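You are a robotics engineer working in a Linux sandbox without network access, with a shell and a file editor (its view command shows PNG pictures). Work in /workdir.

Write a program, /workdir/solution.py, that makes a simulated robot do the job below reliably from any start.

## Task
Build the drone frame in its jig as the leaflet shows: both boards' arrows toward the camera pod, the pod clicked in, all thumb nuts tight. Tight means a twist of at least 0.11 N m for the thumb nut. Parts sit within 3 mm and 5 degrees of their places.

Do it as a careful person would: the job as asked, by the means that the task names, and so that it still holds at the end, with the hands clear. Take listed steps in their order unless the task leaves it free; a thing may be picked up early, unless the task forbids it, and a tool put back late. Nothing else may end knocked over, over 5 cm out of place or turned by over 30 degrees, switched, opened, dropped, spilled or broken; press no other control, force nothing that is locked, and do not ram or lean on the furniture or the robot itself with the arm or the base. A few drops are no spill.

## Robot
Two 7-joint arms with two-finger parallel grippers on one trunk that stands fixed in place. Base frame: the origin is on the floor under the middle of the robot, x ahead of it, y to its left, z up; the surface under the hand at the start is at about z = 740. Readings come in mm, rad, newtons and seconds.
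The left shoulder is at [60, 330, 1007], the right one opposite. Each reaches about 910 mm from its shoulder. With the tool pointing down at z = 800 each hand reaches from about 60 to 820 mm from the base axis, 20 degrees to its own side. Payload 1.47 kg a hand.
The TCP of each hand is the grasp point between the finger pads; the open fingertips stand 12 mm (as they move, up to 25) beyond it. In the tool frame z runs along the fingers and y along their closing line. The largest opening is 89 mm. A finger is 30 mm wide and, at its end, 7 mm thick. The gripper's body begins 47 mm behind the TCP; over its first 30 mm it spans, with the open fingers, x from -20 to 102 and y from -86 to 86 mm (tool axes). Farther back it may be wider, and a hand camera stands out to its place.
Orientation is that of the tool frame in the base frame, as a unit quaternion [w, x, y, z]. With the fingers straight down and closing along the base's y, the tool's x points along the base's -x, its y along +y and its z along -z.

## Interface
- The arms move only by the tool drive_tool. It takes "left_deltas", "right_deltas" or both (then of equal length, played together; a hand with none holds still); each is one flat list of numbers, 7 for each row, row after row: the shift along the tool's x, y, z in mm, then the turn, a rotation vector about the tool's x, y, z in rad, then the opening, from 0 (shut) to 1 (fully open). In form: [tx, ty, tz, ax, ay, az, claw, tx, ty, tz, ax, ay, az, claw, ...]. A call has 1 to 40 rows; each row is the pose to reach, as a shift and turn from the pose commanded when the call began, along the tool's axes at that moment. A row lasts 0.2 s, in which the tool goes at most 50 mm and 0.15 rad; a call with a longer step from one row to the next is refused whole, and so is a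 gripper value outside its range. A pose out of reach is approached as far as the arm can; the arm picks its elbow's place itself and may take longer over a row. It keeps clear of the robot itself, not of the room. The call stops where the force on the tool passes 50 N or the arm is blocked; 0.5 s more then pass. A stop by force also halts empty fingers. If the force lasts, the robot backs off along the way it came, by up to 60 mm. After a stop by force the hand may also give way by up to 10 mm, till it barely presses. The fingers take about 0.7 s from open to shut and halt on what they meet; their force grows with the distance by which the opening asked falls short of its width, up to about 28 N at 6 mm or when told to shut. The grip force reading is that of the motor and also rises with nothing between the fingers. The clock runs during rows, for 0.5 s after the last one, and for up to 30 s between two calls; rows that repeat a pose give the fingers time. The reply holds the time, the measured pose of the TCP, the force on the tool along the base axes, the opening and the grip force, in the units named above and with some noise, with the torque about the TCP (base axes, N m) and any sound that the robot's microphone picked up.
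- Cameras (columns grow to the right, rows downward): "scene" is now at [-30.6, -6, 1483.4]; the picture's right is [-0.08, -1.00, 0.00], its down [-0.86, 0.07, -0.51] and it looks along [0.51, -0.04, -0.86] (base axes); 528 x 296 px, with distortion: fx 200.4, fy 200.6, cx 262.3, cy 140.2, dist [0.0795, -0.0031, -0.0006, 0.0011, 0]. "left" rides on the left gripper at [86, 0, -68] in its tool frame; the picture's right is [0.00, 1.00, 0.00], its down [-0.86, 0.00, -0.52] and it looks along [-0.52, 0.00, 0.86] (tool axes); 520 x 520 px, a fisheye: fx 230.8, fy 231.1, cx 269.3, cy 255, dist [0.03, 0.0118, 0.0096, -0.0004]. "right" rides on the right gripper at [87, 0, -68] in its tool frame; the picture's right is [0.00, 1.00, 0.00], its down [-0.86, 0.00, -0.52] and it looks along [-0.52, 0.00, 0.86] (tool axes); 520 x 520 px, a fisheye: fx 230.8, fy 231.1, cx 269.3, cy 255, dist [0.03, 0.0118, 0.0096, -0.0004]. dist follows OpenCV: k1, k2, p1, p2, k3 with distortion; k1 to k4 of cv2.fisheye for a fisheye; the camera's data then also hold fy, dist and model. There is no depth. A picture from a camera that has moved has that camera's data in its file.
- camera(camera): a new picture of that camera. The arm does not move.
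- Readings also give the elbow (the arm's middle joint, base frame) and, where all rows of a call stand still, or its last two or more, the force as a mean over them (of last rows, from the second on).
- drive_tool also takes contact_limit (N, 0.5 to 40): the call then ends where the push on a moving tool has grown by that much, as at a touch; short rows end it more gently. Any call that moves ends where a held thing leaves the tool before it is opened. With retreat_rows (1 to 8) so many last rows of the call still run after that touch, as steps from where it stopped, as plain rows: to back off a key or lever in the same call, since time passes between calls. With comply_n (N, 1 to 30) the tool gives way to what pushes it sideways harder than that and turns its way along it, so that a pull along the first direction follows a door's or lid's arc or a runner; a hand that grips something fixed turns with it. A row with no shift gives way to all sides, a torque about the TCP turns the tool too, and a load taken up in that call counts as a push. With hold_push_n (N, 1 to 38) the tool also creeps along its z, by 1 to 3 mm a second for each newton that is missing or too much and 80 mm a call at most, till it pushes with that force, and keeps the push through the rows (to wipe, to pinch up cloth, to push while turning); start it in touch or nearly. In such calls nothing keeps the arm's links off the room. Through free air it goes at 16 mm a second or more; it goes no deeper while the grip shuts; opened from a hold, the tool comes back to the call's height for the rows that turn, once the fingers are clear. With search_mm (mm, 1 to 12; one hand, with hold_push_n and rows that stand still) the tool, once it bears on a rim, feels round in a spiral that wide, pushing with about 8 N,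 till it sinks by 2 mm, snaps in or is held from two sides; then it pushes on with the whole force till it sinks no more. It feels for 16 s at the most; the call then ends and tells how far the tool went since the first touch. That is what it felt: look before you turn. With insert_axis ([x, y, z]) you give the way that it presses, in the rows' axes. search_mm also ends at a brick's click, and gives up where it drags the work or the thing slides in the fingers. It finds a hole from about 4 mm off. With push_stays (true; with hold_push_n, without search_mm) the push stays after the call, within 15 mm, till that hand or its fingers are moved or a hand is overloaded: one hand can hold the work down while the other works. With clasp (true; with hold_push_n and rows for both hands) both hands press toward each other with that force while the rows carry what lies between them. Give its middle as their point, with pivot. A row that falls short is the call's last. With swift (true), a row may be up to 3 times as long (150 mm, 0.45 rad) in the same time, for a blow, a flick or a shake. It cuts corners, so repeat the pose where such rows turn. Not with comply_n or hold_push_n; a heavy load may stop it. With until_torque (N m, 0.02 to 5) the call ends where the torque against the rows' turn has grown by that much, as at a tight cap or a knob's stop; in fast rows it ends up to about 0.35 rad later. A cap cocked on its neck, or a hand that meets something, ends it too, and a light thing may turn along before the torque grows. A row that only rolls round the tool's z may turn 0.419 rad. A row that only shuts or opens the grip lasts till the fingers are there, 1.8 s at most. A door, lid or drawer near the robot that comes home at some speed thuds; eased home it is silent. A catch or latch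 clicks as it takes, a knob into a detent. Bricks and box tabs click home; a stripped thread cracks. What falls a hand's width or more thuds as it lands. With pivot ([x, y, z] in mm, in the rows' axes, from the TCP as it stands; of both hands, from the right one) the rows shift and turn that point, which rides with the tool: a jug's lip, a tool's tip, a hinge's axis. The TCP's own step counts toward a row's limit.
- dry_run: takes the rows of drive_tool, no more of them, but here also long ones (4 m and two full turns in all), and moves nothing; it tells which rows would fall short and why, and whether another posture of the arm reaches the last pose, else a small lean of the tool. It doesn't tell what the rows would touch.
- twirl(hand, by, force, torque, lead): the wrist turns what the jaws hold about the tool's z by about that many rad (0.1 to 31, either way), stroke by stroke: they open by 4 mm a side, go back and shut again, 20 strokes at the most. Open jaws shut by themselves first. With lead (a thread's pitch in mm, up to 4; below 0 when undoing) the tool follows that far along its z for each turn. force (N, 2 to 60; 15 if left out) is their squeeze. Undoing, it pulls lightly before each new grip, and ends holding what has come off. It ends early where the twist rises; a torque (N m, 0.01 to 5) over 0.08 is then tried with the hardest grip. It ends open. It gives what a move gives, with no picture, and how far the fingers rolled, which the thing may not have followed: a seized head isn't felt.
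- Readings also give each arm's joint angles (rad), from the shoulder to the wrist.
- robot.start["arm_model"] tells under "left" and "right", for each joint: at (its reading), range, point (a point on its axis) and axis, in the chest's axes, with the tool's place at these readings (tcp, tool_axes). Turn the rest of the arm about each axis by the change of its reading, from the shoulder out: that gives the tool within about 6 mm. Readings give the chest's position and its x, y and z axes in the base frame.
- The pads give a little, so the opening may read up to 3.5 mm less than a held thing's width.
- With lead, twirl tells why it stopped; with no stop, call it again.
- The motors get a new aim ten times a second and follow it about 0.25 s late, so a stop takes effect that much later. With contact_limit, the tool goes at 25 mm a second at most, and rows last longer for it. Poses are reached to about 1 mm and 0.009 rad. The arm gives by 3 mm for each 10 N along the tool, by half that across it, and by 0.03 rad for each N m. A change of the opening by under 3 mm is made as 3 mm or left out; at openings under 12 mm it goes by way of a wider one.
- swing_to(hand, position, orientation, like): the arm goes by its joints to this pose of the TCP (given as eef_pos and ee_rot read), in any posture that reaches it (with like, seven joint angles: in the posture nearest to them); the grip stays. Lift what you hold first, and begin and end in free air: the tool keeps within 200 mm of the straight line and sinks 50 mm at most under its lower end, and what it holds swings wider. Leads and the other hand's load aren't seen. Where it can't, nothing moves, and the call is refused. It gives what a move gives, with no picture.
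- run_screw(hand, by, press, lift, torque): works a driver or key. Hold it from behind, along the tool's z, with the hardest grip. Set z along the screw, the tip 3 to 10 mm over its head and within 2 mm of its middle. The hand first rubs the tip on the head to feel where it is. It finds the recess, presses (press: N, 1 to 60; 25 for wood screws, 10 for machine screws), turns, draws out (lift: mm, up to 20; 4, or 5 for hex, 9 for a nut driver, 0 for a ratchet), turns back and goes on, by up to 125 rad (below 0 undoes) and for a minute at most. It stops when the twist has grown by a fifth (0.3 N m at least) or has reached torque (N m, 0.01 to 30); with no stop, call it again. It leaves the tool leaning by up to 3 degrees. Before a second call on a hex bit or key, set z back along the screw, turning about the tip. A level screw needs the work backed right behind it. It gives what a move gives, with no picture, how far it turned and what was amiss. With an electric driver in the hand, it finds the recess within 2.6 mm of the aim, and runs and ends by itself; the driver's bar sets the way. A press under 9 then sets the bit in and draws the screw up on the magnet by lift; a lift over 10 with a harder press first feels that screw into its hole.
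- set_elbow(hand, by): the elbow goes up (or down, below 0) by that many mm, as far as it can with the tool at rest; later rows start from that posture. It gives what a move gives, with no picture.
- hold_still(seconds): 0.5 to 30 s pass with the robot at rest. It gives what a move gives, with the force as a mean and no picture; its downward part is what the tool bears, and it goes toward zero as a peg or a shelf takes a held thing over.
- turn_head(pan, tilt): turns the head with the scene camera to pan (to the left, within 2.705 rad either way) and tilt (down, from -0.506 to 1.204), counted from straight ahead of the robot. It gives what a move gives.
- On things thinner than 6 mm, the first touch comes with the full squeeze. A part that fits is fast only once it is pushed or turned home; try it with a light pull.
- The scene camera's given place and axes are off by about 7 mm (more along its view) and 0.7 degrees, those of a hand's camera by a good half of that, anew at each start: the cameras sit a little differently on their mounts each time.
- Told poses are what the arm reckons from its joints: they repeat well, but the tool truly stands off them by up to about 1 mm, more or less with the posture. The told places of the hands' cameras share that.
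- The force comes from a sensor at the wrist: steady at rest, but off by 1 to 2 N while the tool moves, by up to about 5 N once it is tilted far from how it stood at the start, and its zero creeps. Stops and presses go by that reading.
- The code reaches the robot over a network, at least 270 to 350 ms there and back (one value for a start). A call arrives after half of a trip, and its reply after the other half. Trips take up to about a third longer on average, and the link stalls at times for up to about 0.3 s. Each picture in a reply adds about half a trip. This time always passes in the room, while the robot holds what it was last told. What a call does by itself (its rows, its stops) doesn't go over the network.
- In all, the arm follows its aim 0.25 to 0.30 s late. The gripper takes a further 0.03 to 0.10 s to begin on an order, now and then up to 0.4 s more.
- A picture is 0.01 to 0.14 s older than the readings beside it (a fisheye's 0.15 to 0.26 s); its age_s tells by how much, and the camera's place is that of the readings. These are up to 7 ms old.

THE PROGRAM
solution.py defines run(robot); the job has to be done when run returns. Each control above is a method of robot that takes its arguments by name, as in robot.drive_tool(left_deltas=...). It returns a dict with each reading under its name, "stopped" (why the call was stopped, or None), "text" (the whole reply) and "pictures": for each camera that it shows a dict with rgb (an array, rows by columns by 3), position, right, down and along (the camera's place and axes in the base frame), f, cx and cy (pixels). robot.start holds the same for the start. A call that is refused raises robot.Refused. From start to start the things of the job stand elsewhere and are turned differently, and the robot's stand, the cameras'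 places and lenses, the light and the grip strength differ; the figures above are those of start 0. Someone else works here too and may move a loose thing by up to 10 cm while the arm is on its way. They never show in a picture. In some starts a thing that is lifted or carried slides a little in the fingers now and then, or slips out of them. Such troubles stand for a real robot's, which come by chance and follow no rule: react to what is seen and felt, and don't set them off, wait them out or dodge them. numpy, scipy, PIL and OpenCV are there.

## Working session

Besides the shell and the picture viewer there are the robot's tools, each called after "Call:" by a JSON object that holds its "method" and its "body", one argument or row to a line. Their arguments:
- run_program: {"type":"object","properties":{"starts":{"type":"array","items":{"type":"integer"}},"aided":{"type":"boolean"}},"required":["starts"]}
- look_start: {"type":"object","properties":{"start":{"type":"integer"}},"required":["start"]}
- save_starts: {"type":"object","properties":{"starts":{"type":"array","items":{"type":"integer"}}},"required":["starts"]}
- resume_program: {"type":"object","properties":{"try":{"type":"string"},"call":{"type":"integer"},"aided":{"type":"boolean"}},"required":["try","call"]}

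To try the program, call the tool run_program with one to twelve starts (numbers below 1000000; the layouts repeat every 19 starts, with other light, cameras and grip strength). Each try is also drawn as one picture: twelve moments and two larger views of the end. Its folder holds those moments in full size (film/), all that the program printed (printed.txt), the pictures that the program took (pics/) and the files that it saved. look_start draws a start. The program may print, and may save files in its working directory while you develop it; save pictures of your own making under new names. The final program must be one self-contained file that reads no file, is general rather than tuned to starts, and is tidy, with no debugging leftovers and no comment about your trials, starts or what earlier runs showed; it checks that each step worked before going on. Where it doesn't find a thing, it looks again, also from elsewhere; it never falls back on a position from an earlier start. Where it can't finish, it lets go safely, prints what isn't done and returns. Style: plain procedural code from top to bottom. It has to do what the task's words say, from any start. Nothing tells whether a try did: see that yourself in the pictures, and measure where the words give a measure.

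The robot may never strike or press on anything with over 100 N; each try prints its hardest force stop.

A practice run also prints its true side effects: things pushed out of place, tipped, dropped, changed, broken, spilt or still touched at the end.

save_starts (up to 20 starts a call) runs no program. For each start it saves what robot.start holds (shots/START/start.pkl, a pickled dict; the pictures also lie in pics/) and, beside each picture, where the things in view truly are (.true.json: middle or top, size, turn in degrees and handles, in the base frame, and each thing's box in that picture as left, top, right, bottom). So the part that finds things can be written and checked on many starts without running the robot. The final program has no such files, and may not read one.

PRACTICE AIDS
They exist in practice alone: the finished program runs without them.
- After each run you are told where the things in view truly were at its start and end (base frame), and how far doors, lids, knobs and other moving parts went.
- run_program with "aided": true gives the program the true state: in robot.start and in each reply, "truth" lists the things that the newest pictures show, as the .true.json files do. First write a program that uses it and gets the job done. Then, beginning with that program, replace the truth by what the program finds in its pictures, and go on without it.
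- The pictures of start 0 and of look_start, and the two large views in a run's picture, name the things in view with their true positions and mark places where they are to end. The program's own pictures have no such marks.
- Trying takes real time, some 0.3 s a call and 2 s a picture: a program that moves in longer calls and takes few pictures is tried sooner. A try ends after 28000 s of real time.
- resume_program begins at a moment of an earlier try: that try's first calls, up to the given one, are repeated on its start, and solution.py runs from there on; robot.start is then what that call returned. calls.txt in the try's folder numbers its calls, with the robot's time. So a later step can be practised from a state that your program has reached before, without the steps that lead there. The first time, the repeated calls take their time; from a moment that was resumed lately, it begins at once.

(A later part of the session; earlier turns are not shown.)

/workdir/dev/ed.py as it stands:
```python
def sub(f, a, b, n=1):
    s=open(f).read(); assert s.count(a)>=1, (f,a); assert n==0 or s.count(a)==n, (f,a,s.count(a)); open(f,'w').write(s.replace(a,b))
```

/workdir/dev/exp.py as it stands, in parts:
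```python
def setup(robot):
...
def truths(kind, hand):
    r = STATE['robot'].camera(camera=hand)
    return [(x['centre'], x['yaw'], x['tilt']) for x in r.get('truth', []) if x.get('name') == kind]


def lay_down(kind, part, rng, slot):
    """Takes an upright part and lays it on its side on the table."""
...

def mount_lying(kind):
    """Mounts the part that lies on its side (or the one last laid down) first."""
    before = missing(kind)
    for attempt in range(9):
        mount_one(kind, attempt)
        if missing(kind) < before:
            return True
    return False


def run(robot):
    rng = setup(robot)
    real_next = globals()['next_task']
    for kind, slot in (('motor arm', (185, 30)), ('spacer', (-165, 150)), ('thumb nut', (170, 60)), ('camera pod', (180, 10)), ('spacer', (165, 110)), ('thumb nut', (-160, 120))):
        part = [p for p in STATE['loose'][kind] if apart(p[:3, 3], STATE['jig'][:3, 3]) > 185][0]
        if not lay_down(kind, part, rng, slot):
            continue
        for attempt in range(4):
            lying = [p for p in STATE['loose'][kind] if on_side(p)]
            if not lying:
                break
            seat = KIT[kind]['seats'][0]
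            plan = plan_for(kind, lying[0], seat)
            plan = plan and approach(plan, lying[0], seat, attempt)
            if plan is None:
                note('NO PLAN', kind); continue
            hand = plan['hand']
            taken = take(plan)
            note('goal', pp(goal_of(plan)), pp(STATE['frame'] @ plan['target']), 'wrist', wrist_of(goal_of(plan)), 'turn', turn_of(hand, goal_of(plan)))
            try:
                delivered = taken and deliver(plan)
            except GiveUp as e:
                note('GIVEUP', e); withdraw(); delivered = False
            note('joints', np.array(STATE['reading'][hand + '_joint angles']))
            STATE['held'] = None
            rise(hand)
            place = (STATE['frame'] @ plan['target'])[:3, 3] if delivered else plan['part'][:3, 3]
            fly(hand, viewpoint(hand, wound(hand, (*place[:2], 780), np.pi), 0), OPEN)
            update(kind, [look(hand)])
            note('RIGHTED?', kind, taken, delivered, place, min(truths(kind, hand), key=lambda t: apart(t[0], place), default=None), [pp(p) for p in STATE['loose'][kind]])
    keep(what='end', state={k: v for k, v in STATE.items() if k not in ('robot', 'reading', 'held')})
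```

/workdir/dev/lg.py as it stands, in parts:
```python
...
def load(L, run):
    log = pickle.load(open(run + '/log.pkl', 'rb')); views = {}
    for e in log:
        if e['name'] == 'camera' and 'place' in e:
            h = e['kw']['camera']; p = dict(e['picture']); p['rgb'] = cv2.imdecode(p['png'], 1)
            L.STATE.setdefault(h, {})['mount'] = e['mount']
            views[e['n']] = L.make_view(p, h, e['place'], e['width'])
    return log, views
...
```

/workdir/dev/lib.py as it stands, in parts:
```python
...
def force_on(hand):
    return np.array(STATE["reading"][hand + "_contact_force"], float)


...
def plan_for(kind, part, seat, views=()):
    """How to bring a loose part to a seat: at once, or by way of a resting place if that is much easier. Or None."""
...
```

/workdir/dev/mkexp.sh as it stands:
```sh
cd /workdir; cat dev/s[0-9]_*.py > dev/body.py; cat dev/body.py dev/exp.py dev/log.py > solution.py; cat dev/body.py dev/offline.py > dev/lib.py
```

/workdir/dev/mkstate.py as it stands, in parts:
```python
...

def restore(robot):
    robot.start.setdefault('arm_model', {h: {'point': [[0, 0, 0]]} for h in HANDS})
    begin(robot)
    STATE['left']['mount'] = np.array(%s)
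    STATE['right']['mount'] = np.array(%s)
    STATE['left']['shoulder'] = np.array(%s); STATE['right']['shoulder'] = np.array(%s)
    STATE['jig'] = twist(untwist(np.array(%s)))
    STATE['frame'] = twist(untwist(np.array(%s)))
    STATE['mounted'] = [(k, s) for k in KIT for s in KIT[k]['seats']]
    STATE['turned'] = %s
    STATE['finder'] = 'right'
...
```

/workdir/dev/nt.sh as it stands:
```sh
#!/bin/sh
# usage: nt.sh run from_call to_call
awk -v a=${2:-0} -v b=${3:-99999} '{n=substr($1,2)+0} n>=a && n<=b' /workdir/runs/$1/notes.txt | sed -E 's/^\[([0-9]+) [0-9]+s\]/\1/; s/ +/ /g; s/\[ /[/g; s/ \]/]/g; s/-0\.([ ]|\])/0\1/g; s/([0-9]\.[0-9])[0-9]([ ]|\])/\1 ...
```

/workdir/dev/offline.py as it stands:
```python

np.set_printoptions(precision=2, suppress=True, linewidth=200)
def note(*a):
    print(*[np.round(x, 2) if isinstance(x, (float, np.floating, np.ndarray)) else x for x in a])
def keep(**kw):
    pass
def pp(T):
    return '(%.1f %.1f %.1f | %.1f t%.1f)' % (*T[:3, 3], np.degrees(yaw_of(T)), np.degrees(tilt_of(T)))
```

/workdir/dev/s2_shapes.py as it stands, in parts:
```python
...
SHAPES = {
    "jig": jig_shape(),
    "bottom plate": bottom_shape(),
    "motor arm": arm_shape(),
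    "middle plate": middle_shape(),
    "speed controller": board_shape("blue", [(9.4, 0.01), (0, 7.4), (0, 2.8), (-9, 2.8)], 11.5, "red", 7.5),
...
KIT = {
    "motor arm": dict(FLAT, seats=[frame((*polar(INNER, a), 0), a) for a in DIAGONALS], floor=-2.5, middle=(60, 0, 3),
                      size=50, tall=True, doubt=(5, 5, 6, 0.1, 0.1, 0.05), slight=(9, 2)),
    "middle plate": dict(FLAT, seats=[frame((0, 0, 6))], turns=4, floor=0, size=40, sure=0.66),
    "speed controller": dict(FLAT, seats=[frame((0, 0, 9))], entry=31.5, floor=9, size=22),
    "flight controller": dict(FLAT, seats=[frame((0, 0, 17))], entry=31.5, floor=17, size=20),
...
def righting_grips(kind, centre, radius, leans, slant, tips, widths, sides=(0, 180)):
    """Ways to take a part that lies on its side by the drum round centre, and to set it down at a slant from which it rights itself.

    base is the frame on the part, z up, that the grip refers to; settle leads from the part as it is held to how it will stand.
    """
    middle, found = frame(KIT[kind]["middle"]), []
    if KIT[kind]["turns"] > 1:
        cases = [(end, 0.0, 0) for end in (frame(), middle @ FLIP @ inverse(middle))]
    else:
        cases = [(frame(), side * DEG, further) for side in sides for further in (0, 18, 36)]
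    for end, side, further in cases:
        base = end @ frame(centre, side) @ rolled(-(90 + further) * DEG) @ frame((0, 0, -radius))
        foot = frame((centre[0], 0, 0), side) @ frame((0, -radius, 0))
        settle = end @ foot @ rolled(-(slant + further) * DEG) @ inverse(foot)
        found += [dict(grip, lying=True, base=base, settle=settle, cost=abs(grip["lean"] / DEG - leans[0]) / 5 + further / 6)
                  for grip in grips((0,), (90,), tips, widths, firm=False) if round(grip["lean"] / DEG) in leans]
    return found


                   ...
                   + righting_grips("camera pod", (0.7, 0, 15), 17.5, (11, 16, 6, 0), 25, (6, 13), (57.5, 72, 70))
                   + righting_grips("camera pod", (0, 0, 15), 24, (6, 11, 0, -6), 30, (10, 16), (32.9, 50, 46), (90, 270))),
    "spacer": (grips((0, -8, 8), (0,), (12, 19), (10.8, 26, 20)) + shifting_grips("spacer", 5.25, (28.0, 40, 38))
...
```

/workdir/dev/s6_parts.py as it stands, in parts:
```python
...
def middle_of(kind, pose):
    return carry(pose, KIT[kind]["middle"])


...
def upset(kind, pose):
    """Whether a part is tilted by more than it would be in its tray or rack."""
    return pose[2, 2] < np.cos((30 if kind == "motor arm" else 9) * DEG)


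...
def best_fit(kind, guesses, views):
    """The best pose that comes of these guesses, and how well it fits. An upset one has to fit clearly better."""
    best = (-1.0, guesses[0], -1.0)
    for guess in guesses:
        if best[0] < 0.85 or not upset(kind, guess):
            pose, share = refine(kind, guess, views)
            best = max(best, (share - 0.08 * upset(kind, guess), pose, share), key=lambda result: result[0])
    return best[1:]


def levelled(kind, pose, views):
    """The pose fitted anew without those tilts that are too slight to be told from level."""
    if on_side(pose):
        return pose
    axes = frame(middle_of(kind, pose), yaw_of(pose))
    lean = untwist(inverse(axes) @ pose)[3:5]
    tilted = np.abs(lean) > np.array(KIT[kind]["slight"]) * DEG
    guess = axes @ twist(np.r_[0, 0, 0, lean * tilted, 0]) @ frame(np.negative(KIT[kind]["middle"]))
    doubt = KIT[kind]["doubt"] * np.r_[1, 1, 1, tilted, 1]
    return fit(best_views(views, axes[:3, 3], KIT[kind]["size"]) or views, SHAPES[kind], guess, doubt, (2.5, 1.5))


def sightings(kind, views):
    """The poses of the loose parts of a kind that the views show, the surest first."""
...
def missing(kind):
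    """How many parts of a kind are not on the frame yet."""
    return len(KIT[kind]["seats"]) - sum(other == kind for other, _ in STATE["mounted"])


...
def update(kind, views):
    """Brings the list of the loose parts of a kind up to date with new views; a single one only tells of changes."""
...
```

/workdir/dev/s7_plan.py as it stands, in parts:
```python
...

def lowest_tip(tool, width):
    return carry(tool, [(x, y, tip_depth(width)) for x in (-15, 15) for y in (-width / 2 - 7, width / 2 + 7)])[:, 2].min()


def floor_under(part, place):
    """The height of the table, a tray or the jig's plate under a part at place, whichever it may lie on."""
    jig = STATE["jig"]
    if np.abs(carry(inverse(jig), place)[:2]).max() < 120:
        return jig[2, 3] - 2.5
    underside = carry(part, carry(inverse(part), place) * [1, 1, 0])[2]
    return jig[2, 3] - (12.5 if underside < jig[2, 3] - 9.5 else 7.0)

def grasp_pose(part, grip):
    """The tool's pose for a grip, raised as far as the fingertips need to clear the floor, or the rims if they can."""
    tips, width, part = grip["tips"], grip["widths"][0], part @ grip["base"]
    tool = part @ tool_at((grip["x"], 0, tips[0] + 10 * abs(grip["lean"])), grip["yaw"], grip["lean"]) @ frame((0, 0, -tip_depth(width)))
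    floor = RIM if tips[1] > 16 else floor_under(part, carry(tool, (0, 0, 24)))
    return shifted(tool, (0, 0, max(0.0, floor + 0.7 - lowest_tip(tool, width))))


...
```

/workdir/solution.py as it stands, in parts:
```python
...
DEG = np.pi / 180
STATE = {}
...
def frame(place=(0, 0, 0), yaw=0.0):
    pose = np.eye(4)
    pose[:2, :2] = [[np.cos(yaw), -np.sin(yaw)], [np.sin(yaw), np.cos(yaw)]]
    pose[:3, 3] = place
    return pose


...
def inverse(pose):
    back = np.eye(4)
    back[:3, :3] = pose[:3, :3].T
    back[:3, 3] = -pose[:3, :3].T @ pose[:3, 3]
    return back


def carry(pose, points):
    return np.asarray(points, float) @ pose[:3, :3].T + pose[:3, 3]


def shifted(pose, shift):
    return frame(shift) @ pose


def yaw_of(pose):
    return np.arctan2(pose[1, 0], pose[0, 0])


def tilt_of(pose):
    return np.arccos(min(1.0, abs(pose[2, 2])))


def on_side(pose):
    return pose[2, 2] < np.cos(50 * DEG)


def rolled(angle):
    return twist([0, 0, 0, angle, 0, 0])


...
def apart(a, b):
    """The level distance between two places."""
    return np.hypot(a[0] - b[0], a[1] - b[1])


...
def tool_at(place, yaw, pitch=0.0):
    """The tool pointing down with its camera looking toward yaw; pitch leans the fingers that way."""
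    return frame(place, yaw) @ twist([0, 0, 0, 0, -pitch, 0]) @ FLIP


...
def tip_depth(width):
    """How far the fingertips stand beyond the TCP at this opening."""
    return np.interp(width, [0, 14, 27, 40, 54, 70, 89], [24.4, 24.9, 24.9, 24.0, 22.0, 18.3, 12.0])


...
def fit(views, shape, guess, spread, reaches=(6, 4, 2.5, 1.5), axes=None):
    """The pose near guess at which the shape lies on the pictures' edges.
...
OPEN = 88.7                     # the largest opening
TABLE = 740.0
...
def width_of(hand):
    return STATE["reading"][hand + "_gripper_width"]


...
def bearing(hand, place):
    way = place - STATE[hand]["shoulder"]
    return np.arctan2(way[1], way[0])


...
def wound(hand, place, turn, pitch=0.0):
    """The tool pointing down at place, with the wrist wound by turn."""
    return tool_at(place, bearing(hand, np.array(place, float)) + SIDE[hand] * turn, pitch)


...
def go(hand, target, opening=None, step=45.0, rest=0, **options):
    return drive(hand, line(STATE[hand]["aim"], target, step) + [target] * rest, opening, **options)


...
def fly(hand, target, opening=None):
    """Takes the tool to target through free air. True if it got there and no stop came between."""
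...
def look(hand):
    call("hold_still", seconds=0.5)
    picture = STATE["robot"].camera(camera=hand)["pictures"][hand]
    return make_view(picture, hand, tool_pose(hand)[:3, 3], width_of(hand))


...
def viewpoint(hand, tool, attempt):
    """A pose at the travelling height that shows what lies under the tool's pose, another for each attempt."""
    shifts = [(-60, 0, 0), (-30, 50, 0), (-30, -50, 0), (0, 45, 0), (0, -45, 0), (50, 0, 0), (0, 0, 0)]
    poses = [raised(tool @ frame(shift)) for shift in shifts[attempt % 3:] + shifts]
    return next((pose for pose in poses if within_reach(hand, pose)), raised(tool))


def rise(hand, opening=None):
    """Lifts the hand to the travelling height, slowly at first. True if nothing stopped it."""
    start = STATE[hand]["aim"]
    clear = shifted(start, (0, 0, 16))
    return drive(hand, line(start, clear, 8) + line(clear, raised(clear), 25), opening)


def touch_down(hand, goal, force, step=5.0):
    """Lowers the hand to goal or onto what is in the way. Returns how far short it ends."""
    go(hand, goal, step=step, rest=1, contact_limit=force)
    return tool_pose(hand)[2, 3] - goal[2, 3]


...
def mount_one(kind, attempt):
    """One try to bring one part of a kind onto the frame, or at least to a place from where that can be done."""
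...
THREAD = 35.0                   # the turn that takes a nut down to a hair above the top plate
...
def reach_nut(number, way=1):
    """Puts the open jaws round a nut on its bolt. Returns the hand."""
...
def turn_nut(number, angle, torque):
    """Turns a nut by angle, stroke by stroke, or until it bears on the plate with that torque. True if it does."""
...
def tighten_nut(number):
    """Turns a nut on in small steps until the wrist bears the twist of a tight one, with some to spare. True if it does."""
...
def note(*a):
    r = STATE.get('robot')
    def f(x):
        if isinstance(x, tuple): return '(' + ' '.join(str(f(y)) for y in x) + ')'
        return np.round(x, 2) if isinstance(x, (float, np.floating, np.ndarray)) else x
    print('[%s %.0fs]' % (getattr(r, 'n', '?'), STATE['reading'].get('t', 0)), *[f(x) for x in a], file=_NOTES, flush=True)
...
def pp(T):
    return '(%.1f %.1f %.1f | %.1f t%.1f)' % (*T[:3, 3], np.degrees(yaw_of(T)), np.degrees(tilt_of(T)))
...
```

```bash
cd /workdir/dev; sed -n '630,645p' ../runs/022_start52/calls.txt | cut -c1-150; sh nt.sh 022_start52 385 460 150; python - <<'E'
import pickle
log=pickle.load(open('/workdir/runs/027_start3/log.pkl','rb'))
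seen=set()
for e in log:
    if e['name']=='camera':
        for x in e['reply'].get('truth',[]):
            k=(x['name'],str(x.get('size')))
            if k not in seen: seen.add(k); print(x['name'],x.get('size'),x['centre'],x.get('yaw'))
print([ (e['n'],e['what']) for e in pickle.load(open('/workdir/runs/022_start52/log.pkl','rb')) if e.get('what')=='built'])
E
```

```text
630 1198.4 s hold_still
631 1198.8 s camera
632 1202.0 s drive_tool
633 1203.3 s hold_still
634 1203.7 s camera
635 1206.8 s drive_tool
636 1208.2 s hold_still
637 1208.5 s camera
638 1211.6 s drive_tool
639 1213.0 s hold_still
640 1213.3 s camera
641 1216.9 s drive_tool
642 1218.2 s hold_still
643 1218.6 s camera
644 1220.5 s drive_tool
645 1222.2 s drive_tool
386 frame [1.2 -0.2 -0.7] (0.5 234)
386 seated [-0.2 -0.1 0.7 0.0 0.0 0.] 0.99
389 take thumb nut right (348.5 -307.2 739.8 | 180.0 t0.0) x 0 yaw 0 lean 0 cost 0.4 
392 seen (348.6 -307.8 740.1 | 180.0 t0.0) 1.0 54 1.0
395 shut 15.5 [0.5 1.2 0.9] tips 1.39
399 in hand [0.0 0 -0.2 0. 0.0 0.] 0.8 g 27.6
399 frame [1.7 -0.4 -0.9] (0.6 214)
402 in hand [0.0 -0.0 -0.3 0. 0.0 0] 0.9 g 28.8
404 down [0.4 -0.0 6.0] [-0.1 -0.2 1.3] T
405 search [-1.5 -3.9 2.0] [2.2 1.5 0.8] stopped in row 4 (right hand): it sank and bears again, or is held from two sides; the commanded pose is now 
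409 frame [0.2 0.1 -0.7] (0.6 199)
409 seated [-0.3 -0.2 0.1 -0.0 -0.0 0] 0.85
412 take thumb nut right (451.6 -436.5 739.3 | 90.0 t0.0) x 0 yaw 0 lean 0 cost 0.3 
415 seen (451.4 -436.5 740.2 | 90.0 t0.0) 1.0 54 0.86
418 shut 15.5 [0.3 0.5 0.7] tips 1.58
422 in hand [0.2 0.0 0.0 0. 0.0 0.] 0.9 g 28.3
422 frame [-0.5 0.7 -0.3] (0.6 157)
425 in hand [0.1 0.0 -0.1 0.0 -0.0 0] 0.9 g 28.0
427 down [1.2 0.4 5.4] [-2.7 -1.4 8.9] 
428 search [1.9 2.1 1.5] [-1.2 -0.2 3.3] stopped in row 4 (right hand): it sank and bears again, or is held from two sides; the commanded pose is now 
432 frame [1.9 -0.9 -0.3] (0.5 168)
432 seated [-0.2 -0.2 1.9 0.0 0.0 0] 0.98
435 take thumb nut right (491.3 -224.2 745.9 | 90.0 t0.0) x -10.5 yaw 0 lean 0 cost 1.7 
438 seen (491.2 -224.3 745.2 | 90.0 t0.0) 1.0 54 0.92
441 shut 14.4 [0.4 0.2 0.9] tips 1.93
445 in hand [-0.2 -0.0 0.0 0. 0.2 0] 1.0 g 27.7
445 frame [1.4 -1.1 -0.0] (0.5 173)
448 in hand [-0.1 0.0 -0.1 0 0.0 0] 1.0 g 28.1
450 down [0.0 0.0 1.3] [-2. 0.4 2.8] 
454 frame [0.8 -1.4 -0.4] (0.5 146)
454 seated [-0.1 0.5 1.6 -0.0 0.0 0] 0.97
457 frame [0.5 -2.7 -0.3] (0.6 144)
457 nut 0 right [0.1 -0.1 0.] (0.7 53)
motor arm [143.0, 30.0, 38.0] [506.0, 319.0, 772.0] -1.0
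middle plate [84.0, 84.0, 3.0] [361.0, 166.0, 755.0] -91.0
top plate [122.0, 84.0, 6.0] [364.0, 283.0, 756.0] -91.0
speed controller [45.0, 41.0, 8.0] [368.0, -260.0, 757.0] -90.0
flight controller [38.0, 38.0, 8.0] [368.0, -342.0, 757.0] -90.0
spacer [11.0, 11.0, 28.0] [664.0, -197.0, 754.0] -86.0
thumb nut [16.0, 16.0, 10.0] [476.0, -233.0, 751.0] -32.0
camera pod [58.0, 35.0, 41.0] [300.0, -216.0, 761.0] -94.0
bottom plate [185.0, 84.0, 52.0] [480.0, -36.0, 776.0] -90.0
frame leaflet [420.0, 193.0, 265.0] [810.0, -26.0, 873.0] -89.0
large kit tray [256.0, 300.0, 14.0] [444.0, 234.0, 747.0] -91.0
hardware tray [200.0, 260.0, 16.0] [450.0, -312.0, 748.0] -90.0
frame jig [236.0, 236.0, 15.0] [480.0, -50.0, 747.0] -90.0
[(454, 'built')]
```

```bash
cd /workdir/dev; python - <<'E'
from ed import sub
sub('s7_plan.py', '''def lowest_tip(tool, width):
    return carry(tool, [(x, y, tip_depth(width)) for x in (-15, 15) for y in (-width / 2 - 7, width / 2 + 7)])[:, 2].min()


def floor_under(part, place):
    """The height of the table, a tray or the jig's plate under a part at place, whichever it may lie on."""
    jig = STATE["jig"]
    if np.abs(carry(inverse(jig), place)[:2]).max() < 120:
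        return jig[2, 3] - 2.5
    underside = carry(part, carry(inverse(part), place) * [1, 1, 0])[2]
''', '''def tip_corners(tool, width):
    return carry(tool, [(x, y, tip_depth(width)) for x in (-15, 15) for y in (-width / 2 - 7, width / 2 + 7)])


def lowest_tip(tool, width):
    return tip_corners(tool, width)[:, 2].min()


def floor_under(part, corners):
    """The height of the jig's plate if a corner of the fingertips is over it, else that of the table or tray under the part."""
    jig = STATE["jig"]
    if np.abs(carry(inverse(jig), corners)[:, :2]).max(1).min() < 119:
        return jig[2, 3] - 2.5
    underside = carry(part, carry(inverse(part), corners.mean(0)) * [1, 1, 0])[2]
''')
sub('s7_plan.py', '''floor_under(part, carry(tool, (0, 0, 24)))''', '''floor_under(part, tip_corners(tool, grip["widths"][1]))''')
sub('s6_parts.py', '''    if on_side(pose):
        return pose
    axes = frame(middle_of(kind, pose), yaw_of(pose))
''', '''    axes = frame(middle_of(kind, pose), yaw_of(pose))
    if on_side(pose):
        if KIT[kind]["turns"] == 1 or tilt_of(pose) < 75 * DEG:
            return pose
        axis = pose[:3, 2]
        axes = frame(axes[:3, 3], np.arctan2(axis[0], -axis[1]))
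        guess = axes @ rolled(np.pi / 2) @ frame(np.negative(KIT[kind]["middle"]))
        return fit(views, SHAPES[kind], guess, (4, 4, 4, 0, 0, 0.1), (4, 2.5, 1.5), axes)
''')
sub('s6_parts.py', '''            best = max(best, (share - 0.08 * upset(kind, guess), pose, share), key=lambda result: result[0])
''', '''            if share > 0.8 or KIT[kind]["turns"] < 24 or not upset(kind, guess):
                best = max(best, (share - 0.08 * upset(kind, guess), pose, share), key=lambda result: result[0])
''')
sub('s2_shapes.py', 'for further in (0, 18, 36)]', 'for further in (0, 18, 36, -22)]')
sub('s2_shapes.py', '/ 5 + further / 6)', '/ 5 + abs(further) / 6)')
sub('s2_shapes.py', '(10, 16), (32.9, 50, 46), (90, 270))', '(10, 16), (34.2, 50, 46), (90, 270))')
E
cp exp.py exp_right.py
python - <<'E'
s=open('/workdir/runs/025_start52/solution.py').read()
a=s.index('def restore(robot):'); b=s.index('def run(robot):',a)
e=open('/workdir/dev/exp_right.py').read()
e=e[:e.index('def mount_lying')]
open('/workdir/dev/exp.py','w').write(e+'\n\n'+s[a:b].replace('def nut_truth','def nut_true')+'''
def run(robot):
    restore(robot)
    STATE['left'].update(parked=True, level=751.8); STATE['right']['level'] = 752.7
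    kind, number = 'thumb nut', 2
    seat = KIT[kind]['seats'][number]
    turn_nut(number, -STATE['turned'][number] - 2, 0.4)
    STATE['turned'][number] = 0.0
    note('undone', nut_true('right')[0])
    STATE['mounted'] = [m for m in STATE['mounted'] if m[1] is not seat]
    for trial in range(3):
        if trial == 0:
            hand = reach_nut(number)
            go(hand, STATE[hand]['aim'], 0.0)
            held = inverse(STATE[hand]['aim']) @ STATE['frame'] @ seat
            rise(hand)
            note('lifted', width_of(hand), nut_true(hand)[0])
            place = STATE['jig'][:3, 3] + [170, -60, 0]
            heading = bearing(hand, place) + np.pi
            tool = tool_at(place, heading, -68 * DEG)
            tool = shifted(tool, (0, 0, TABLE + 2 - lowest_tip(tool, 15)))
            fly(hand, shifted(tool, (0, 0, 20))); touch_down(hand, tool, 5)
            go(hand, STATE[hand]['aim'], 38, rest=2); rise(hand)
            STATE['toppled'].add(kind)
            fly(hand, viewpoint(hand, wound(hand, place, np.pi), 0), OPEN)
            update(kind, [look(hand)])
        else:
            lay_down(kind, STATE['loose'][kind][0], np.random.default_rng(trial), (170, 60))
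        t = min(truths(kind, hand), key=lambda t: apart(t[0], place), default=None)
        note('laid', t, [pp(p) for p in STATE['loose'][kind]])
        if t and t[2] > 170:
            break
    for attempt in range(5):
        if missing(kind):
            mount_one(kind, attempt)
    note('mounted', nut_true(hand)[0])
    note(turn_nut(number, THREAD, 0.1), STATE['turned'], nut_true(hand)[0])
    note(turn_nut(number, 20, 0.06), STATE['turned'], nut_true(hand)[0])
    note(tighten_nut(number), nut_true(hand)[0])
''')
E
sh mkexp.sh; OMP_NUM_THREADS=1 python t52.py | cut -c1-200
```

```text
026_start0 motor arm (583 224 752 y-65 t92) left lean 0 w 28.6 cost 35.3 tips 6.5 tool (621.8 183.3 769.5 | 25.7 t15.8) goal (249.5 -53.6 775.9 | -15.0 t65.0) wrist [ 33.   4. 880.] turn 4.5 lift 0.0 
026_start3 motor arm (467 108 758 y8 t125) left lean 11 w 28.6 cost 33.6 tips 9.6 tool (515.8 137.9 770.1 | 96.9 t11.9) goal (415.2 87.2 783.9 | -82.0 t54.0) wrist [387. 285. 929.] turn 1.8 lift 0.0 4
026_start0 spacer (517 -250 753 y-174 t90) right lean 0 w 28.0 cost 31.5 tips 0.3 tool (506.5 -251.1 772.9 | 6.0 t0.0) goal (268.5 -0.3 765.5 | -180.0 t0.0) wrist [ 269.   -0. 1013.] turn 1.0 lift 0.4
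026_start5 spacer (759 -189 746 y-22 t90) right lean 21 w 10.8 cost 29.4 tips 0.7 tool (754.8 -199.6 769.0 | -111.7 t21.0) goal (525.7 -44.3 779.8 | -15.0 t60.0) wrist [319.  11. 903.] turn 4.3 lift 0
022_start53 motor arm (704 38 748 y12 t90) left lean 16 w 28.6 cost 23.1 tips 9.8 tool (749.1 77.6 769.7 | 101.3 t16.5) goal (396.8 -47.5 782.9 | -165.0 t49.0) wrist [577.   1. 945.] turn 0.8 lift 0.0
026_start0 thumb nut (452 -232 753 y60 t90) right lean 11 w 15.5 cost 19.5 tips 3.4 tool (462.5 -238.5 773.7 | -29.7 t11.0) goal (249.3 -2.5 769.2 | 15.0 t51.0) wrist [ 64. -52. 925.] turn 4.4 lift 0.
026_start3 thumb nut (588 -187 747 y37 t90) right lean 0 w 10.5 cost 35.5 tips 1.9 tool (579.4 -193.5 765.7 | 37.4 t0.0) goal (382.4 -50.0 776.9 | -0.0 t0.0) wrist [ 382.  -50. 1024.] turn 3.9 lift 0.
026_start5 thumb nut (492 -224 754 y-65 t90) right lean 11 w 15.5 cost 39.1 tips 3.4 tool (503.3 -219.2 774.5 | 24.6 t11.0) goal (535.7 -47.0 778.9 | -15.0 t51.0) wrist [350.   3. 934.] turn 4.3 lift 
026_start1 camera pod (505 -324 757 y127 t79) right lean 16 w 57.5 cost 18.8 tips 8.8 tool (505.2 -323.2 769.5 | 37.3 t4.8) goal (443.9 -98.6 781.2 | -0.0 t49.0) wrist [258. -99. 943.] turn 4.0 lift 0
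026_start0 flight controller (379 -148 749 y32 t20) right lean -6 w 37.8 cost 14.0 tips 1.3 tool (376.7 -144.8 773.2 | 121.9 t13.9) goal (434.5 -0.3 796.2 | -179.9 t6.0) wrist [ 460.   -0. 1042.] turn
026_start5 flight controller (556 -259 756 y93 t24) right lean -6 w 37.8 cost 15.1 tips -4.3 tool (560.2 -258.3 773.6 | 3.3 t18.0) goal (626.9 -49.2 795.5 | 0.1 t6.0) wrist [ 601.  -49. 1041.] turn 3.
026_start1 middle plate (454 43 763 y81 t13) right lean 11 w 56.1 cost 3.1 tips -4.6 tool (452.6 43.9 779.5 | 80.1 t3.9) goal (534.1 -99.3 777.6 | 0.1 t11.0) wrist [ 581.  -99. 1020.] turn 3.6 lift 0.
```

Call:
{"method": "resume_program", "body": {
  "try": "022_start52",
  "call": 639,
  "aided": true
}}

```text
start 52: the program ran to its end; ended at 1554 s after 163 calls; force stops 0; side effects: none; picture: runs/028_start52/film.png
truly, at the start (base frame, mm): motor arm middle [553.0, 311.0, 772.0], turned -3.0 degrees; motor arm middle [549.0, 253.0, 772.0], turned -3.0 degrees; motor arm middle [706.0, 220.0, 759.0], turned -125.0 degrees; motor arm middle [543.0, 137.0, 772.0], turned -3.0 degrees; middle plate middle [403.0, 162.0, 755.0], turned -93.0 degrees; top plate middle [409.0, 279.0, 756.0], turned -93.0 degrees; speed controller middle [418.0, -260.0, 757.0], turned -90.0 degrees; flight controller middle [418.0, -342.0, 757.0], turned -90.0 degrees; spacer middle [743.0, -189.0, 754.0], turned 78.0 degrees; spacer middle [694.0, -211.0, 754.0], turned -36.0 degrees; spacer middle [651.0, -278.0, 754.0], turned -155.0 degrees; spacer middle [594.0, -362.0, 759.0], turned 31.0 degrees; thumb nut middle [491.0, -225.0, 751.0], turned 107.0 degrees; thumb nut middle [368.0, -188.0, 745.0], turned -33.0 degrees; thumb nut middle [452.0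, -437.0, 745.0], turned 43.0 degrees; thumb nut middle [349.0, -308.0, 745.0], turned 133.0 degrees
truly, at the end (base frame, mm): motor arm middle [474.0, -108.0, 772.0], turned -133.0 degrees; motor arm middle [589.0, 10.0, 772.0], turned 46.0 degrees; motor arm middle [473.0, 9.0, 772.0], turned 136.0 degrees; motor arm middle [590.0, -106.0, 772.0], turned -43.0 degrees; middle plate middle [532.0, -49.0, 760.0], turned -90.0 degrees; top plate middle [532.0, -68.0, 793.0], turned -90.0 degrees; speed controller middle [531.0, -49.0, 766.0], turned -89.0 degrees; flight controller middle [531.0, -49.0, 774.0], turned -89.0 degrees; spacer middle [499.0, -82.0, 776.0], turned 68.0 degrees; spacer middle [499.0, -16.0, 776.0], turned -24.0 degrees; thumb nut middle [564.0, -16.0, 798.0], turned 138.0 degrees; thumb nut middle [498.0, -16.0, 798.0], turned -28.0 degrees; thumb nut middle [564.0, -82.0, 798.0], turned -105.0 degrees; thumb nut middle [498.0, -82.0, 798.0], turned 46.0 degrees; camera pod middle [531.0, 25.0, 774.0], turned -90.0 degrees; bottom plate middle [531.0, -35.0, 776.0], turned -90.0 degrees
real 1166 s, began 17:23:16
```

```bash
cd /workdir/dev; sh nt.sh 028_start52 0 9999 250
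```

```text
3 frame [1.7 -1.9 -0.1] (0.5 106)
3 nut 2 right [-0.2 0.2 0.] (0.9 53)
22 undone ([565.0, -81.0, 802.0] 173.0 0)
25 frame [1.5 -2.4 -0.0] (0.6 156)
25 nut 2 right [-0.3 0.3 0.] (1.0 53)
30 lifted 15.1 ([565.0, -81.0, 839.0] 173.0 0)
38 laid ([737.0, -135.0, 747.0] -36.0 90) ['(733.5 -139.6 750.3 | 144.1 t90.0)']
41 take thumb nut right (733.5 -139.6 750.3 | 144.1 t90.0) x 0 yaw 90 lean 6 cost 12.0 rest
44 seen (734.5 -139.1 747.1 | 143.2 t90.0) 1.0 41 1.0
47 shut 14.4 [1. 0.6 1.3] tips 2.16
56 LAID thumb nut True [700.0 -109.7 751.8] ([688.0, -112.0, 747.0] 105.0 90) ['(681.4 -113.5 745.7 | 103.5 t90.0)']
57 laid ([688.0, -112.0, 747.0] 105.0 90) ['(681.4 -113.5 745.7 | 103.5 t90.0)']
60 take thumb nut right (681.4 -113.5 745.7 | 103.5 t90.0) x 0 yaw 90 lean 0 cost 7.5 rest
63 seen (681.4 -113.7 745.7 | 104.2 t90.0) 1.0 53 0.82
66 shut 15.1 [1. 0.6 1.4] tips 2.16
68 not arrived right (700.1 -109.7 785.2 | 5.3 t68.0) (706.4 -117.0 798.7 | 5.8 t69.3) [1.0 1.1 -0.7 1.9 0.2 -0.7 0.6]
73 not arrived right (640.3 -115.3 865.0 | 5.3 t0.0) (641.0 -114.8 868.0 | 5.7 t0.6) [0.4 0.6 -0.0 1.4 0.0 1.0 0.2]
77 LAID thumb nut False [700.0 -109.7 751.8] ([667.0, -119.0, 745.0] 6.0 0) ['(672.4 -119.2 746.6 | -90.5 t90.0)']
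78 laid ([667.0, -119.0, 745.0] 6.0 0) ['(672.4 -119.2 746.6 | -90.5 t90.0)']
81 take thumb nut right (672.4 -119.2 746.6 | -90.5 t90.0) x 0 yaw 90 lean 6 cost 21.5 rest
84 seen (672.9 -119.4 747.2 | -91.5 t90.0) 0.9 41 0.49
84 NOT TAKEN (675.9 -119.4 802.3 | -0.7 t6.1) None
88 take thumb nut right (666.5 -119.2 740.8 | 165.0 t0.0) x -10.5 yaw 0 lean 0 cost 1.8 
91 seen (666.5 -119.0 740.5 | 165.0 t0.0) 1.0 54 0.72
94 shut 14.8 [1.2 0.3 0.7] tips 1.7
98 in hand [0.0 -0.0 0.1 0 0.0 0] 0.7 g 28.0
98 frame [1.2 -1.1 -0.5] (0.6 131)
101 in hand [0.1 0.0 -0.1 0 -0.0 0.] 1.0 g 28.1
103 down [0.0 -0.0 4.8] [0.8 0.5 1.2] T
104 search [-1.0 0.2 -0.4] [-2.1 -2.9 10.9] None
108 frame [1.2 -0.8 0.0] (0.6 102)
108 seated [-0.6 0.9 1.6 -0.0 -0.0 0.] 0.98
109 mounted ([563.0, -82.0, 802.0] -68.0 0)
110 not arrived right (564.3 -81.5 865.0 | -173.3 t0.0) (563.8 -79.7 860.0 | -173.5 t0.3) [0.0 0.4 0.4 1.7 -0.2 0.9 -2.6]
113 frame [0.7 -1.1 -0.1] (0.7 126)
113 nut 2 right [-0.3 -0.1 0.] (1.0 53)
132 False [37.76, 38.08, np.float64(35.0), 37.9] ([564.0, -82.0, 798.0] 126.0 0)
135 frame [1.2 -1.5 -0.2] (0.7 126)
135 nut 2 right [-0.3 -0.1 0.] (0.9 53)
139 resisted 38.1 0.0 [0.8 -0.2 0.7] stopped in row 10 (right hand): the torque grew by the amount asked; the commanded pose is now the measured one
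142 True [37.76, 38.08, np.float64(38.19402647885648), 37.9] ([564.0, -82.0, 798.0] -63.0 0)
145 frame [1.2 -2.1 0.1] (0.7 126)
145 nut 2 right [-0.4 -0.1 0.] (0.9 53)
160 tight [6 7 13 12 13 16 21] zero -0.0 
163 True ([564.0, -82.0, 798.0] -105.0 0)
```

```bash
cd /workdir/dev; python - <<'E'
e=open('/workdir/dev/exp_right.py').read()
e=e[:e.index('def mount_lying')]
open('/workdir/dev/exp.py','w').write(e+'''
def run(robot):
    rng = setup(robot)
    kind = 'thumb nut'
    STATE['turned'] = [0.0] * 4
    slot = (170, 60) if STATE['jig'][0, 3] < 560 else (-160, 100)
    part = min(STATE['loose'][kind], key=lambda p: plan_for(kind, p, KIT[kind]['seats'][0])['cost'] if plan_for(kind, p, KIT[kind]['seats'][0]) else 99)
    place = STATE['jig'][:3, 3] + [slot[0], -slot[1], 0]
    for trial in range(3):
        lay_down(kind, part, rng, slot)
        t = min(truths(kind, 'right'), key=lambda t: apart(t[0], place), default=None)
        part = min(STATE['loose'][kind], key=lambda p: apart(p[:3, 3], place))
        if t is None or t[2] > 170:
            break
    STATE['loose'][kind] = [part]
    real = globals()['next_task']
    def nearest(kind):
        STATE['loose'][kind].sort(key=lambda p: apart(p[:3, 3], place))
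        part = STATE['loose'][kind][0]
        seat = KIT[kind]['seats'][2]
        plan = plan_for(kind, part, seat)
        return plan and (plan, part, seat)
    globals()['next_task'] = nearest
    for attempt in range(4):
        if missing(kind) == 4:
            mount_one(kind, attempt)
    seat = (STATE['frame'] @ KIT[kind]['seats'][2])[:3, 3]
    def true():
        return min(truths(kind, 'right'), key=lambda t: apart(t[0], seat), default=None)
    note('mounted', true())
    note(turn_nut(2, 22.0, 0.1), STATE['turned'], true())
    hand = reach_nut(2)
    go(hand, STATE[hand]['aim'], 0.0)
    go(hand, shifted(STATE[hand]['aim'], (0, 0, 12)), step=3, rest=2)
    note('pulled', force_on(hand), width_of(hand), true())
''')
E
sh mkexp.sh
```

```text
(no output)
```

Call:
{"method": "run_program", "body": {
  "starts": [0,1,3,5],
  "aided": true
}}

```text
start 0: the program ran to its end; ended at 333 s after 171 calls; force stops 1, the hardest at 50 N; side effects: kf nut4 is still touched; picture: runs/029_start0/film.png
truly, at the start (base frame, mm): motor arm middle [459.0, 372.0, 772.0], turned 0.0 degrees; motor arm middle [459.0, 314.0, 772.0], turned 0.0 degrees; motor arm middle [586.0, 238.0, 759.0], turned -73.0 degrees; motor arm middle [459.0, 198.0, 772.0], turned 0.0 degrees; middle plate middle [318.0, 215.0, 755.0], turned -90.0 degrees; top plate middle [318.0, 332.0, 756.0], turned -90.0 degrees; speed controller middle [318.0, -210.0, 757.0], turned -90.0 degrees; flight controller middle [318.0, -292.0, 757.0], turned -90.0 degrees; spacer middle [554.0, -316.0, 754.0], turned -164.0 degrees; spacer middle [508.0, -143.0, 754.0], turned -92.0 degrees; spacer middle [587.0, -167.0, 754.0], turned -20.0 degrees; spacer middle [607.0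, -214.0, 754.0], turned -113.0 degrees; thumb nut middle [255.0, -242.0, 745.0], turned -139.0 degrees; thumb nut middle [405.0, -145.0, 745.0], turned -20.0 degrees; thumb nut middle [420.0, -277.0, 751.0], turned 47.0 degrees; thumb nut middle [406.0, -342.0, 751.0], turned -34.0 degrees
truly, at the end (base frame, mm): motor arm middle [459.0, 372.0, 772.0], turned 0.0 degrees; motor arm middle [459.0, 314.0, 772.0], turned 0.0 degrees; motor arm middle [586.0, 238.0, 759.0], turned -73.0 degrees; motor arm middle [459.0, 198.0, 772.0], turned 0.0 degrees; middle plate middle [318.0, 215.0, 755.0], turned -90.0 degrees; top plate middle [318.0, 332.0, 756.0], turned -90.0 degrees; speed controller middle [318.0, -210.0, 757.0], turned -90.0 degrees; flight controller middle [318.0, -292.0, 757.0], turned -90.0 degrees; spacer middle [554.0, -316.0, 754.0], turned -164.0 degrees; spacer middle [508.0, -143.0, 754.0], turned -92.0 degrees; spacer middle [587.0, -167.0, 754.0], turned -20.0 degrees; spacer middle [607.0, -214.0, 754.0], turned -113.0 degrees; thumb nut middle [255.0, -242.0, 745.0], turned -139.0 degrees; thumb nut middle [405.0, -145.0, 745.0], turned -20.0 degrees; thumb nut middle [420.0, -277.0, 751.0], turned 47.0 degrees; thumb nut middle [462.0, -34.0, 812.0], turned -112.0 degrees
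real 538 s, began 17:45:11

start 1: the program ran to its end; ended at 336 s after 163 calls; force stops 0; side effects: kf nut1 is still touched; picture: runs/029_start1/film.png
truly, at the start (base frame, mm): motor arm middle [564.0, 275.0, 772.0], turned -4.0 degrees; motor arm middle [560.0, 217.0, 772.0], turned -4.0 degrees; motor arm middle [556.0, 159.0, 772.0], turned -4.0 degrees; motor arm middle [568.0, 74.0, 772.0], turned 21.0 degrees; middle plate middle [412.0, 128.0, 755.0], turned -94.0 degrees; top plate middle [420.0, 245.0, 756.0], turned -94.0 degrees; speed controller middle [418.0, -310.0, 757.0], turned -90.0 degrees; flight controller middle [418.0, -392.0, 757.0], turned -90.0 degrees; spacer middle [638.0, -248.0, 754.0], turned 132.0 degrees; spacer middle [656.0, -451.0, 754.0], turned -8.0 degrees; spacer middle [574.0, -304.0, 759.0], turned 97.0 degrees; spacer middle [638.0, -284.0, 754.0], turned 96.0 degrees; thumb nut middle [497.0, -308.0, 751.0], turned 75.0 degrees; thumb nut middle [344.0, -487.0, 745.0], turned -84.0 degrees; thumb nut middle [521.0, -546.0, 745.0], turned 114.0 degrees; thumb nut middle [360.0, -356.0, 745.0], turned 120.0 degrees
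truly, at the end (base frame, mm): motor arm middle [564.0, 275.0, 772.0], turned -4.0 degrees; motor arm middle [560.0, 217.0, 772.0], turned -4.0 degrees; motor arm middle [556.0, 159.0, 772.0], turned -4.0 degrees; motor arm middle [568.0, 74.0, 772.0], turned 21.0 degrees; middle plate middle [412.0, 128.0, 755.0], turned -94.0 degrees; top plate middle [420.0, 245.0, 756.0], turned -94.0 degrees; speed controller middle [418.0, -310.0, 757.0], turned -90.0 degrees; flight controller middle [418.0, -392.0, 757.0], turned -90.0 degrees; spacer middle [638.0, -248.0, 754.0], turned 132.0 degrees; spacer middle [656.0, -451.0, 754.0], turned -8.0 degrees; spacer middle [574.0, -304.0, 759.0], turned 97.0 degrees; spacer middle [638.0, -284.0, 754.0], turned 96.0 degrees; thumb nut middle [566.0, -133.0, 813.0], turned -139.0 degrees; thumb nut middle [344.0, -487.0, 745.0], turned -84.0 degrees; thumb nut middle [360.0, -356.0, 745.0], turned 120.0 degrees; camera pod middle [536.0, -490.0, 762.0], turned 66.0 degrees
real 524 s, began 17:45:10

start 3: the program crashed; ended at 420 s after 233 calls; force stops 0; side effects: none; picture: runs/029_start3/film.png
truly, at the start (base frame, mm): motor arm middle [506.0, 319.0, 772.0], turned -1.0 degrees; motor arm middle [505.0, 261.0, 772.0], turned -1.0 degrees; motor arm middle [503.0, 203.0, 772.0], turned -1.0 degrees; motor arm middle [647.0, 145.0, 759.0], turned 108.0 degrees; middle plate middle [361.0, 166.0, 755.0], turned -91.0 degrees; top plate middle [364.0, 283.0, 756.0], turned -91.0 degrees; speed controller middle [368.0, -260.0, 757.0], turned -90.0 degrees; flight controller middle [368.0, -342.0, 757.0], turned -90.0 degrees; spacer middle [664.0, -197.0, 754.0], turned -86.0 degrees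; spacer middle [659.0, -282.0, 754.0], turned 151.0 degrees; spacer middle [607.0, -324.0, 754.0], turned -164.0 degrees; spacer middle [639.0, -248.0, 754.0], turned 74.0 degrees; thumb nut middle [476.0, -233.0, 751.0], turned -32.0 degrees; thumb nut middle [420.0, -273.0, 751.0], turned -166.0 degrees; thumb nut middle [294.0, -341.0, 745.0], turned 88.0 degrees; thumb nut middle [444.0, -339.0, 751.0], turned 123.0 degrees
truly, at the end (base frame, mm): motor arm middle [506.0, 319.0, 772.0], turned -1.0 degrees; motor arm middle [505.0, 261.0, 772.0], turned -1.0 degrees; motor arm middle [503.0, 203.0, 772.0], turned -1.0 degrees; motor arm middle [647.0, 145.0, 759.0], turned 108.0 degrees; middle plate middle [361.0, 166.0, 755.0], turned -91.0 degrees; top plate middle [364.0, 283.0, 756.0], turned -91.0 degrees; speed controller middle [368.0, -260.0, 757.0], turned -90.0 degrees; flight controller middle [368.0, -342.0, 757.0], turned -90.0 degrees; spacer middle [664.0, -197.0, 754.0], turned -86.0 degrees; spacer middle [659.0, -282.0, 754.0], turned 151.0 degrees; spacer middle [607.0, -324.0, 754.0], turned -164.0 degrees; spacer middle [639.0, -248.0, 754.0], turned 74.0 degrees; thumb nut middle [633.0, -19.0, 747.0], turned 29.0 degrees; thumb nut middle [513.0, -83.0, 758.0], turned -144.0 degrees; thumb nut middle [294.0, -341.0, 745.0], turned 88.0 degrees; thumb nut middle [444.0, -339.0, 751.0], turned 123.0 degrees
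real 641 s, began 17:45:10
Traceback (most recent call last):
  File "solution.py", line 1914, in run
    _run(_Logged(robot))
    ~~~~^^^^^^^^^^^^^^^^
  File "solution.py", line 1863, in run
    note(turn_nut(2, 22.0, 0.1), STATE['turned'], true())
         ~~~~~~~~^^^^^^^^^^^^^^
  File "solution.py", line 1654, in turn_nut
    hand, done, resisted = reach_nut(number, way), 0.0, 0
                           ~~~~~~~~~^^^^^^^^^^^^^
  File "solution.py", line 1635, in reach_nut
    raise GiveUp("a thumb nut could not be reached on its bolt")
<run_path>.GiveUp: a thumb nut could not be reached on its bolt

start 5: the program ran to its end; ended at 383 s after 190 calls; force stops 0; side effects: kf nut2 is still touched; picture: runs/029_start5/film.png
truly, at the start (base frame, mm): motor arm middle [659.0, 322.0, 772.0], turned 0.0 degrees; motor arm middle [659.0, 264.0, 772.0], turned 0.0 degrees; motor arm middle [659.0, 206.0, 772.0], turned 0.0 degrees; motor arm middle [772.0, 112.0, 767.0], turned 27.0 degrees; middle plate middle [518.0, 165.0, 755.0], turned -90.0 degrees; top plate middle [518.0, 282.0, 756.0], turned -90.0 degrees; speed controller middle [524.0, -248.0, 757.0], turned -88.0 degrees; flight controller middle [526.0, -330.0, 757.0], turned -88.0 degrees; spacer middle [681.0, -230.0, 759.0], turned -74.0 degrees; spacer middle [684.0, -330.0, 759.0], turned -110.0 degrees; spacer middle [802.0, -355.0, 754.0], turned -83.0 degrees; thumb nut middle [590.0, -431.0, 745.0], turned -61.0 degrees; thumb nut middle [570.0, -216.0, 751.0], turned -136.0 degrees; thumb nut middle [522.0, -432.0, 745.0], turned 154.0 degrees; thumb nut middle [705.0, -435.0, 745.0], turned -93.0 degrees; camera pod middle [605.0, -335.0, 766.0], turned 82.0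 degrees
truly, at the end (base frame, mm): motor arm middle [659.0, 322.0, 772.0], turned 0.0 degrees; motor arm middle [659.0, 264.0, 772.0], turned 0.0 degrees; motor arm middle [659.0, 206.0, 772.0], turned 0.0 degrees; motor arm middle [772.0, 112.0, 767.0], turned 27.0 degrees; middle plate middle [518.0, 165.0, 755.0], turned -90.0 degrees; top plate middle [518.0, 282.0, 756.0], turned -90.0 degrees; speed controller middle [524.0, -248.0, 757.0], turned -88.0 degrees; flight controller middle [526.0, -330.0, 757.0], turned -88.0 degrees; spacer middle [681.0, -230.0, 759.0], turned -74.0 degrees; spacer middle [684.0, -330.0, 759.0], turned -110.0 degrees; spacer middle [832.0, -217.0, 754.0], turned 164.0 degrees; spacer middle [802.0, -355.0, 754.0], turned -83.0 degrees; thumb nut middle [665.0, -82.0, 811.0], turned 143.0 degrees; thumb nut middle [480.0, 46.0, 745.0], turned 42.0 degrees; thumb nut middle [705.0, -435.0, 745.0], turned -93.0 degrees; camera pod middle [605.0, -335.0, 766.0], turned 82.0 degrees
real 596 s, began 17:45:11
```

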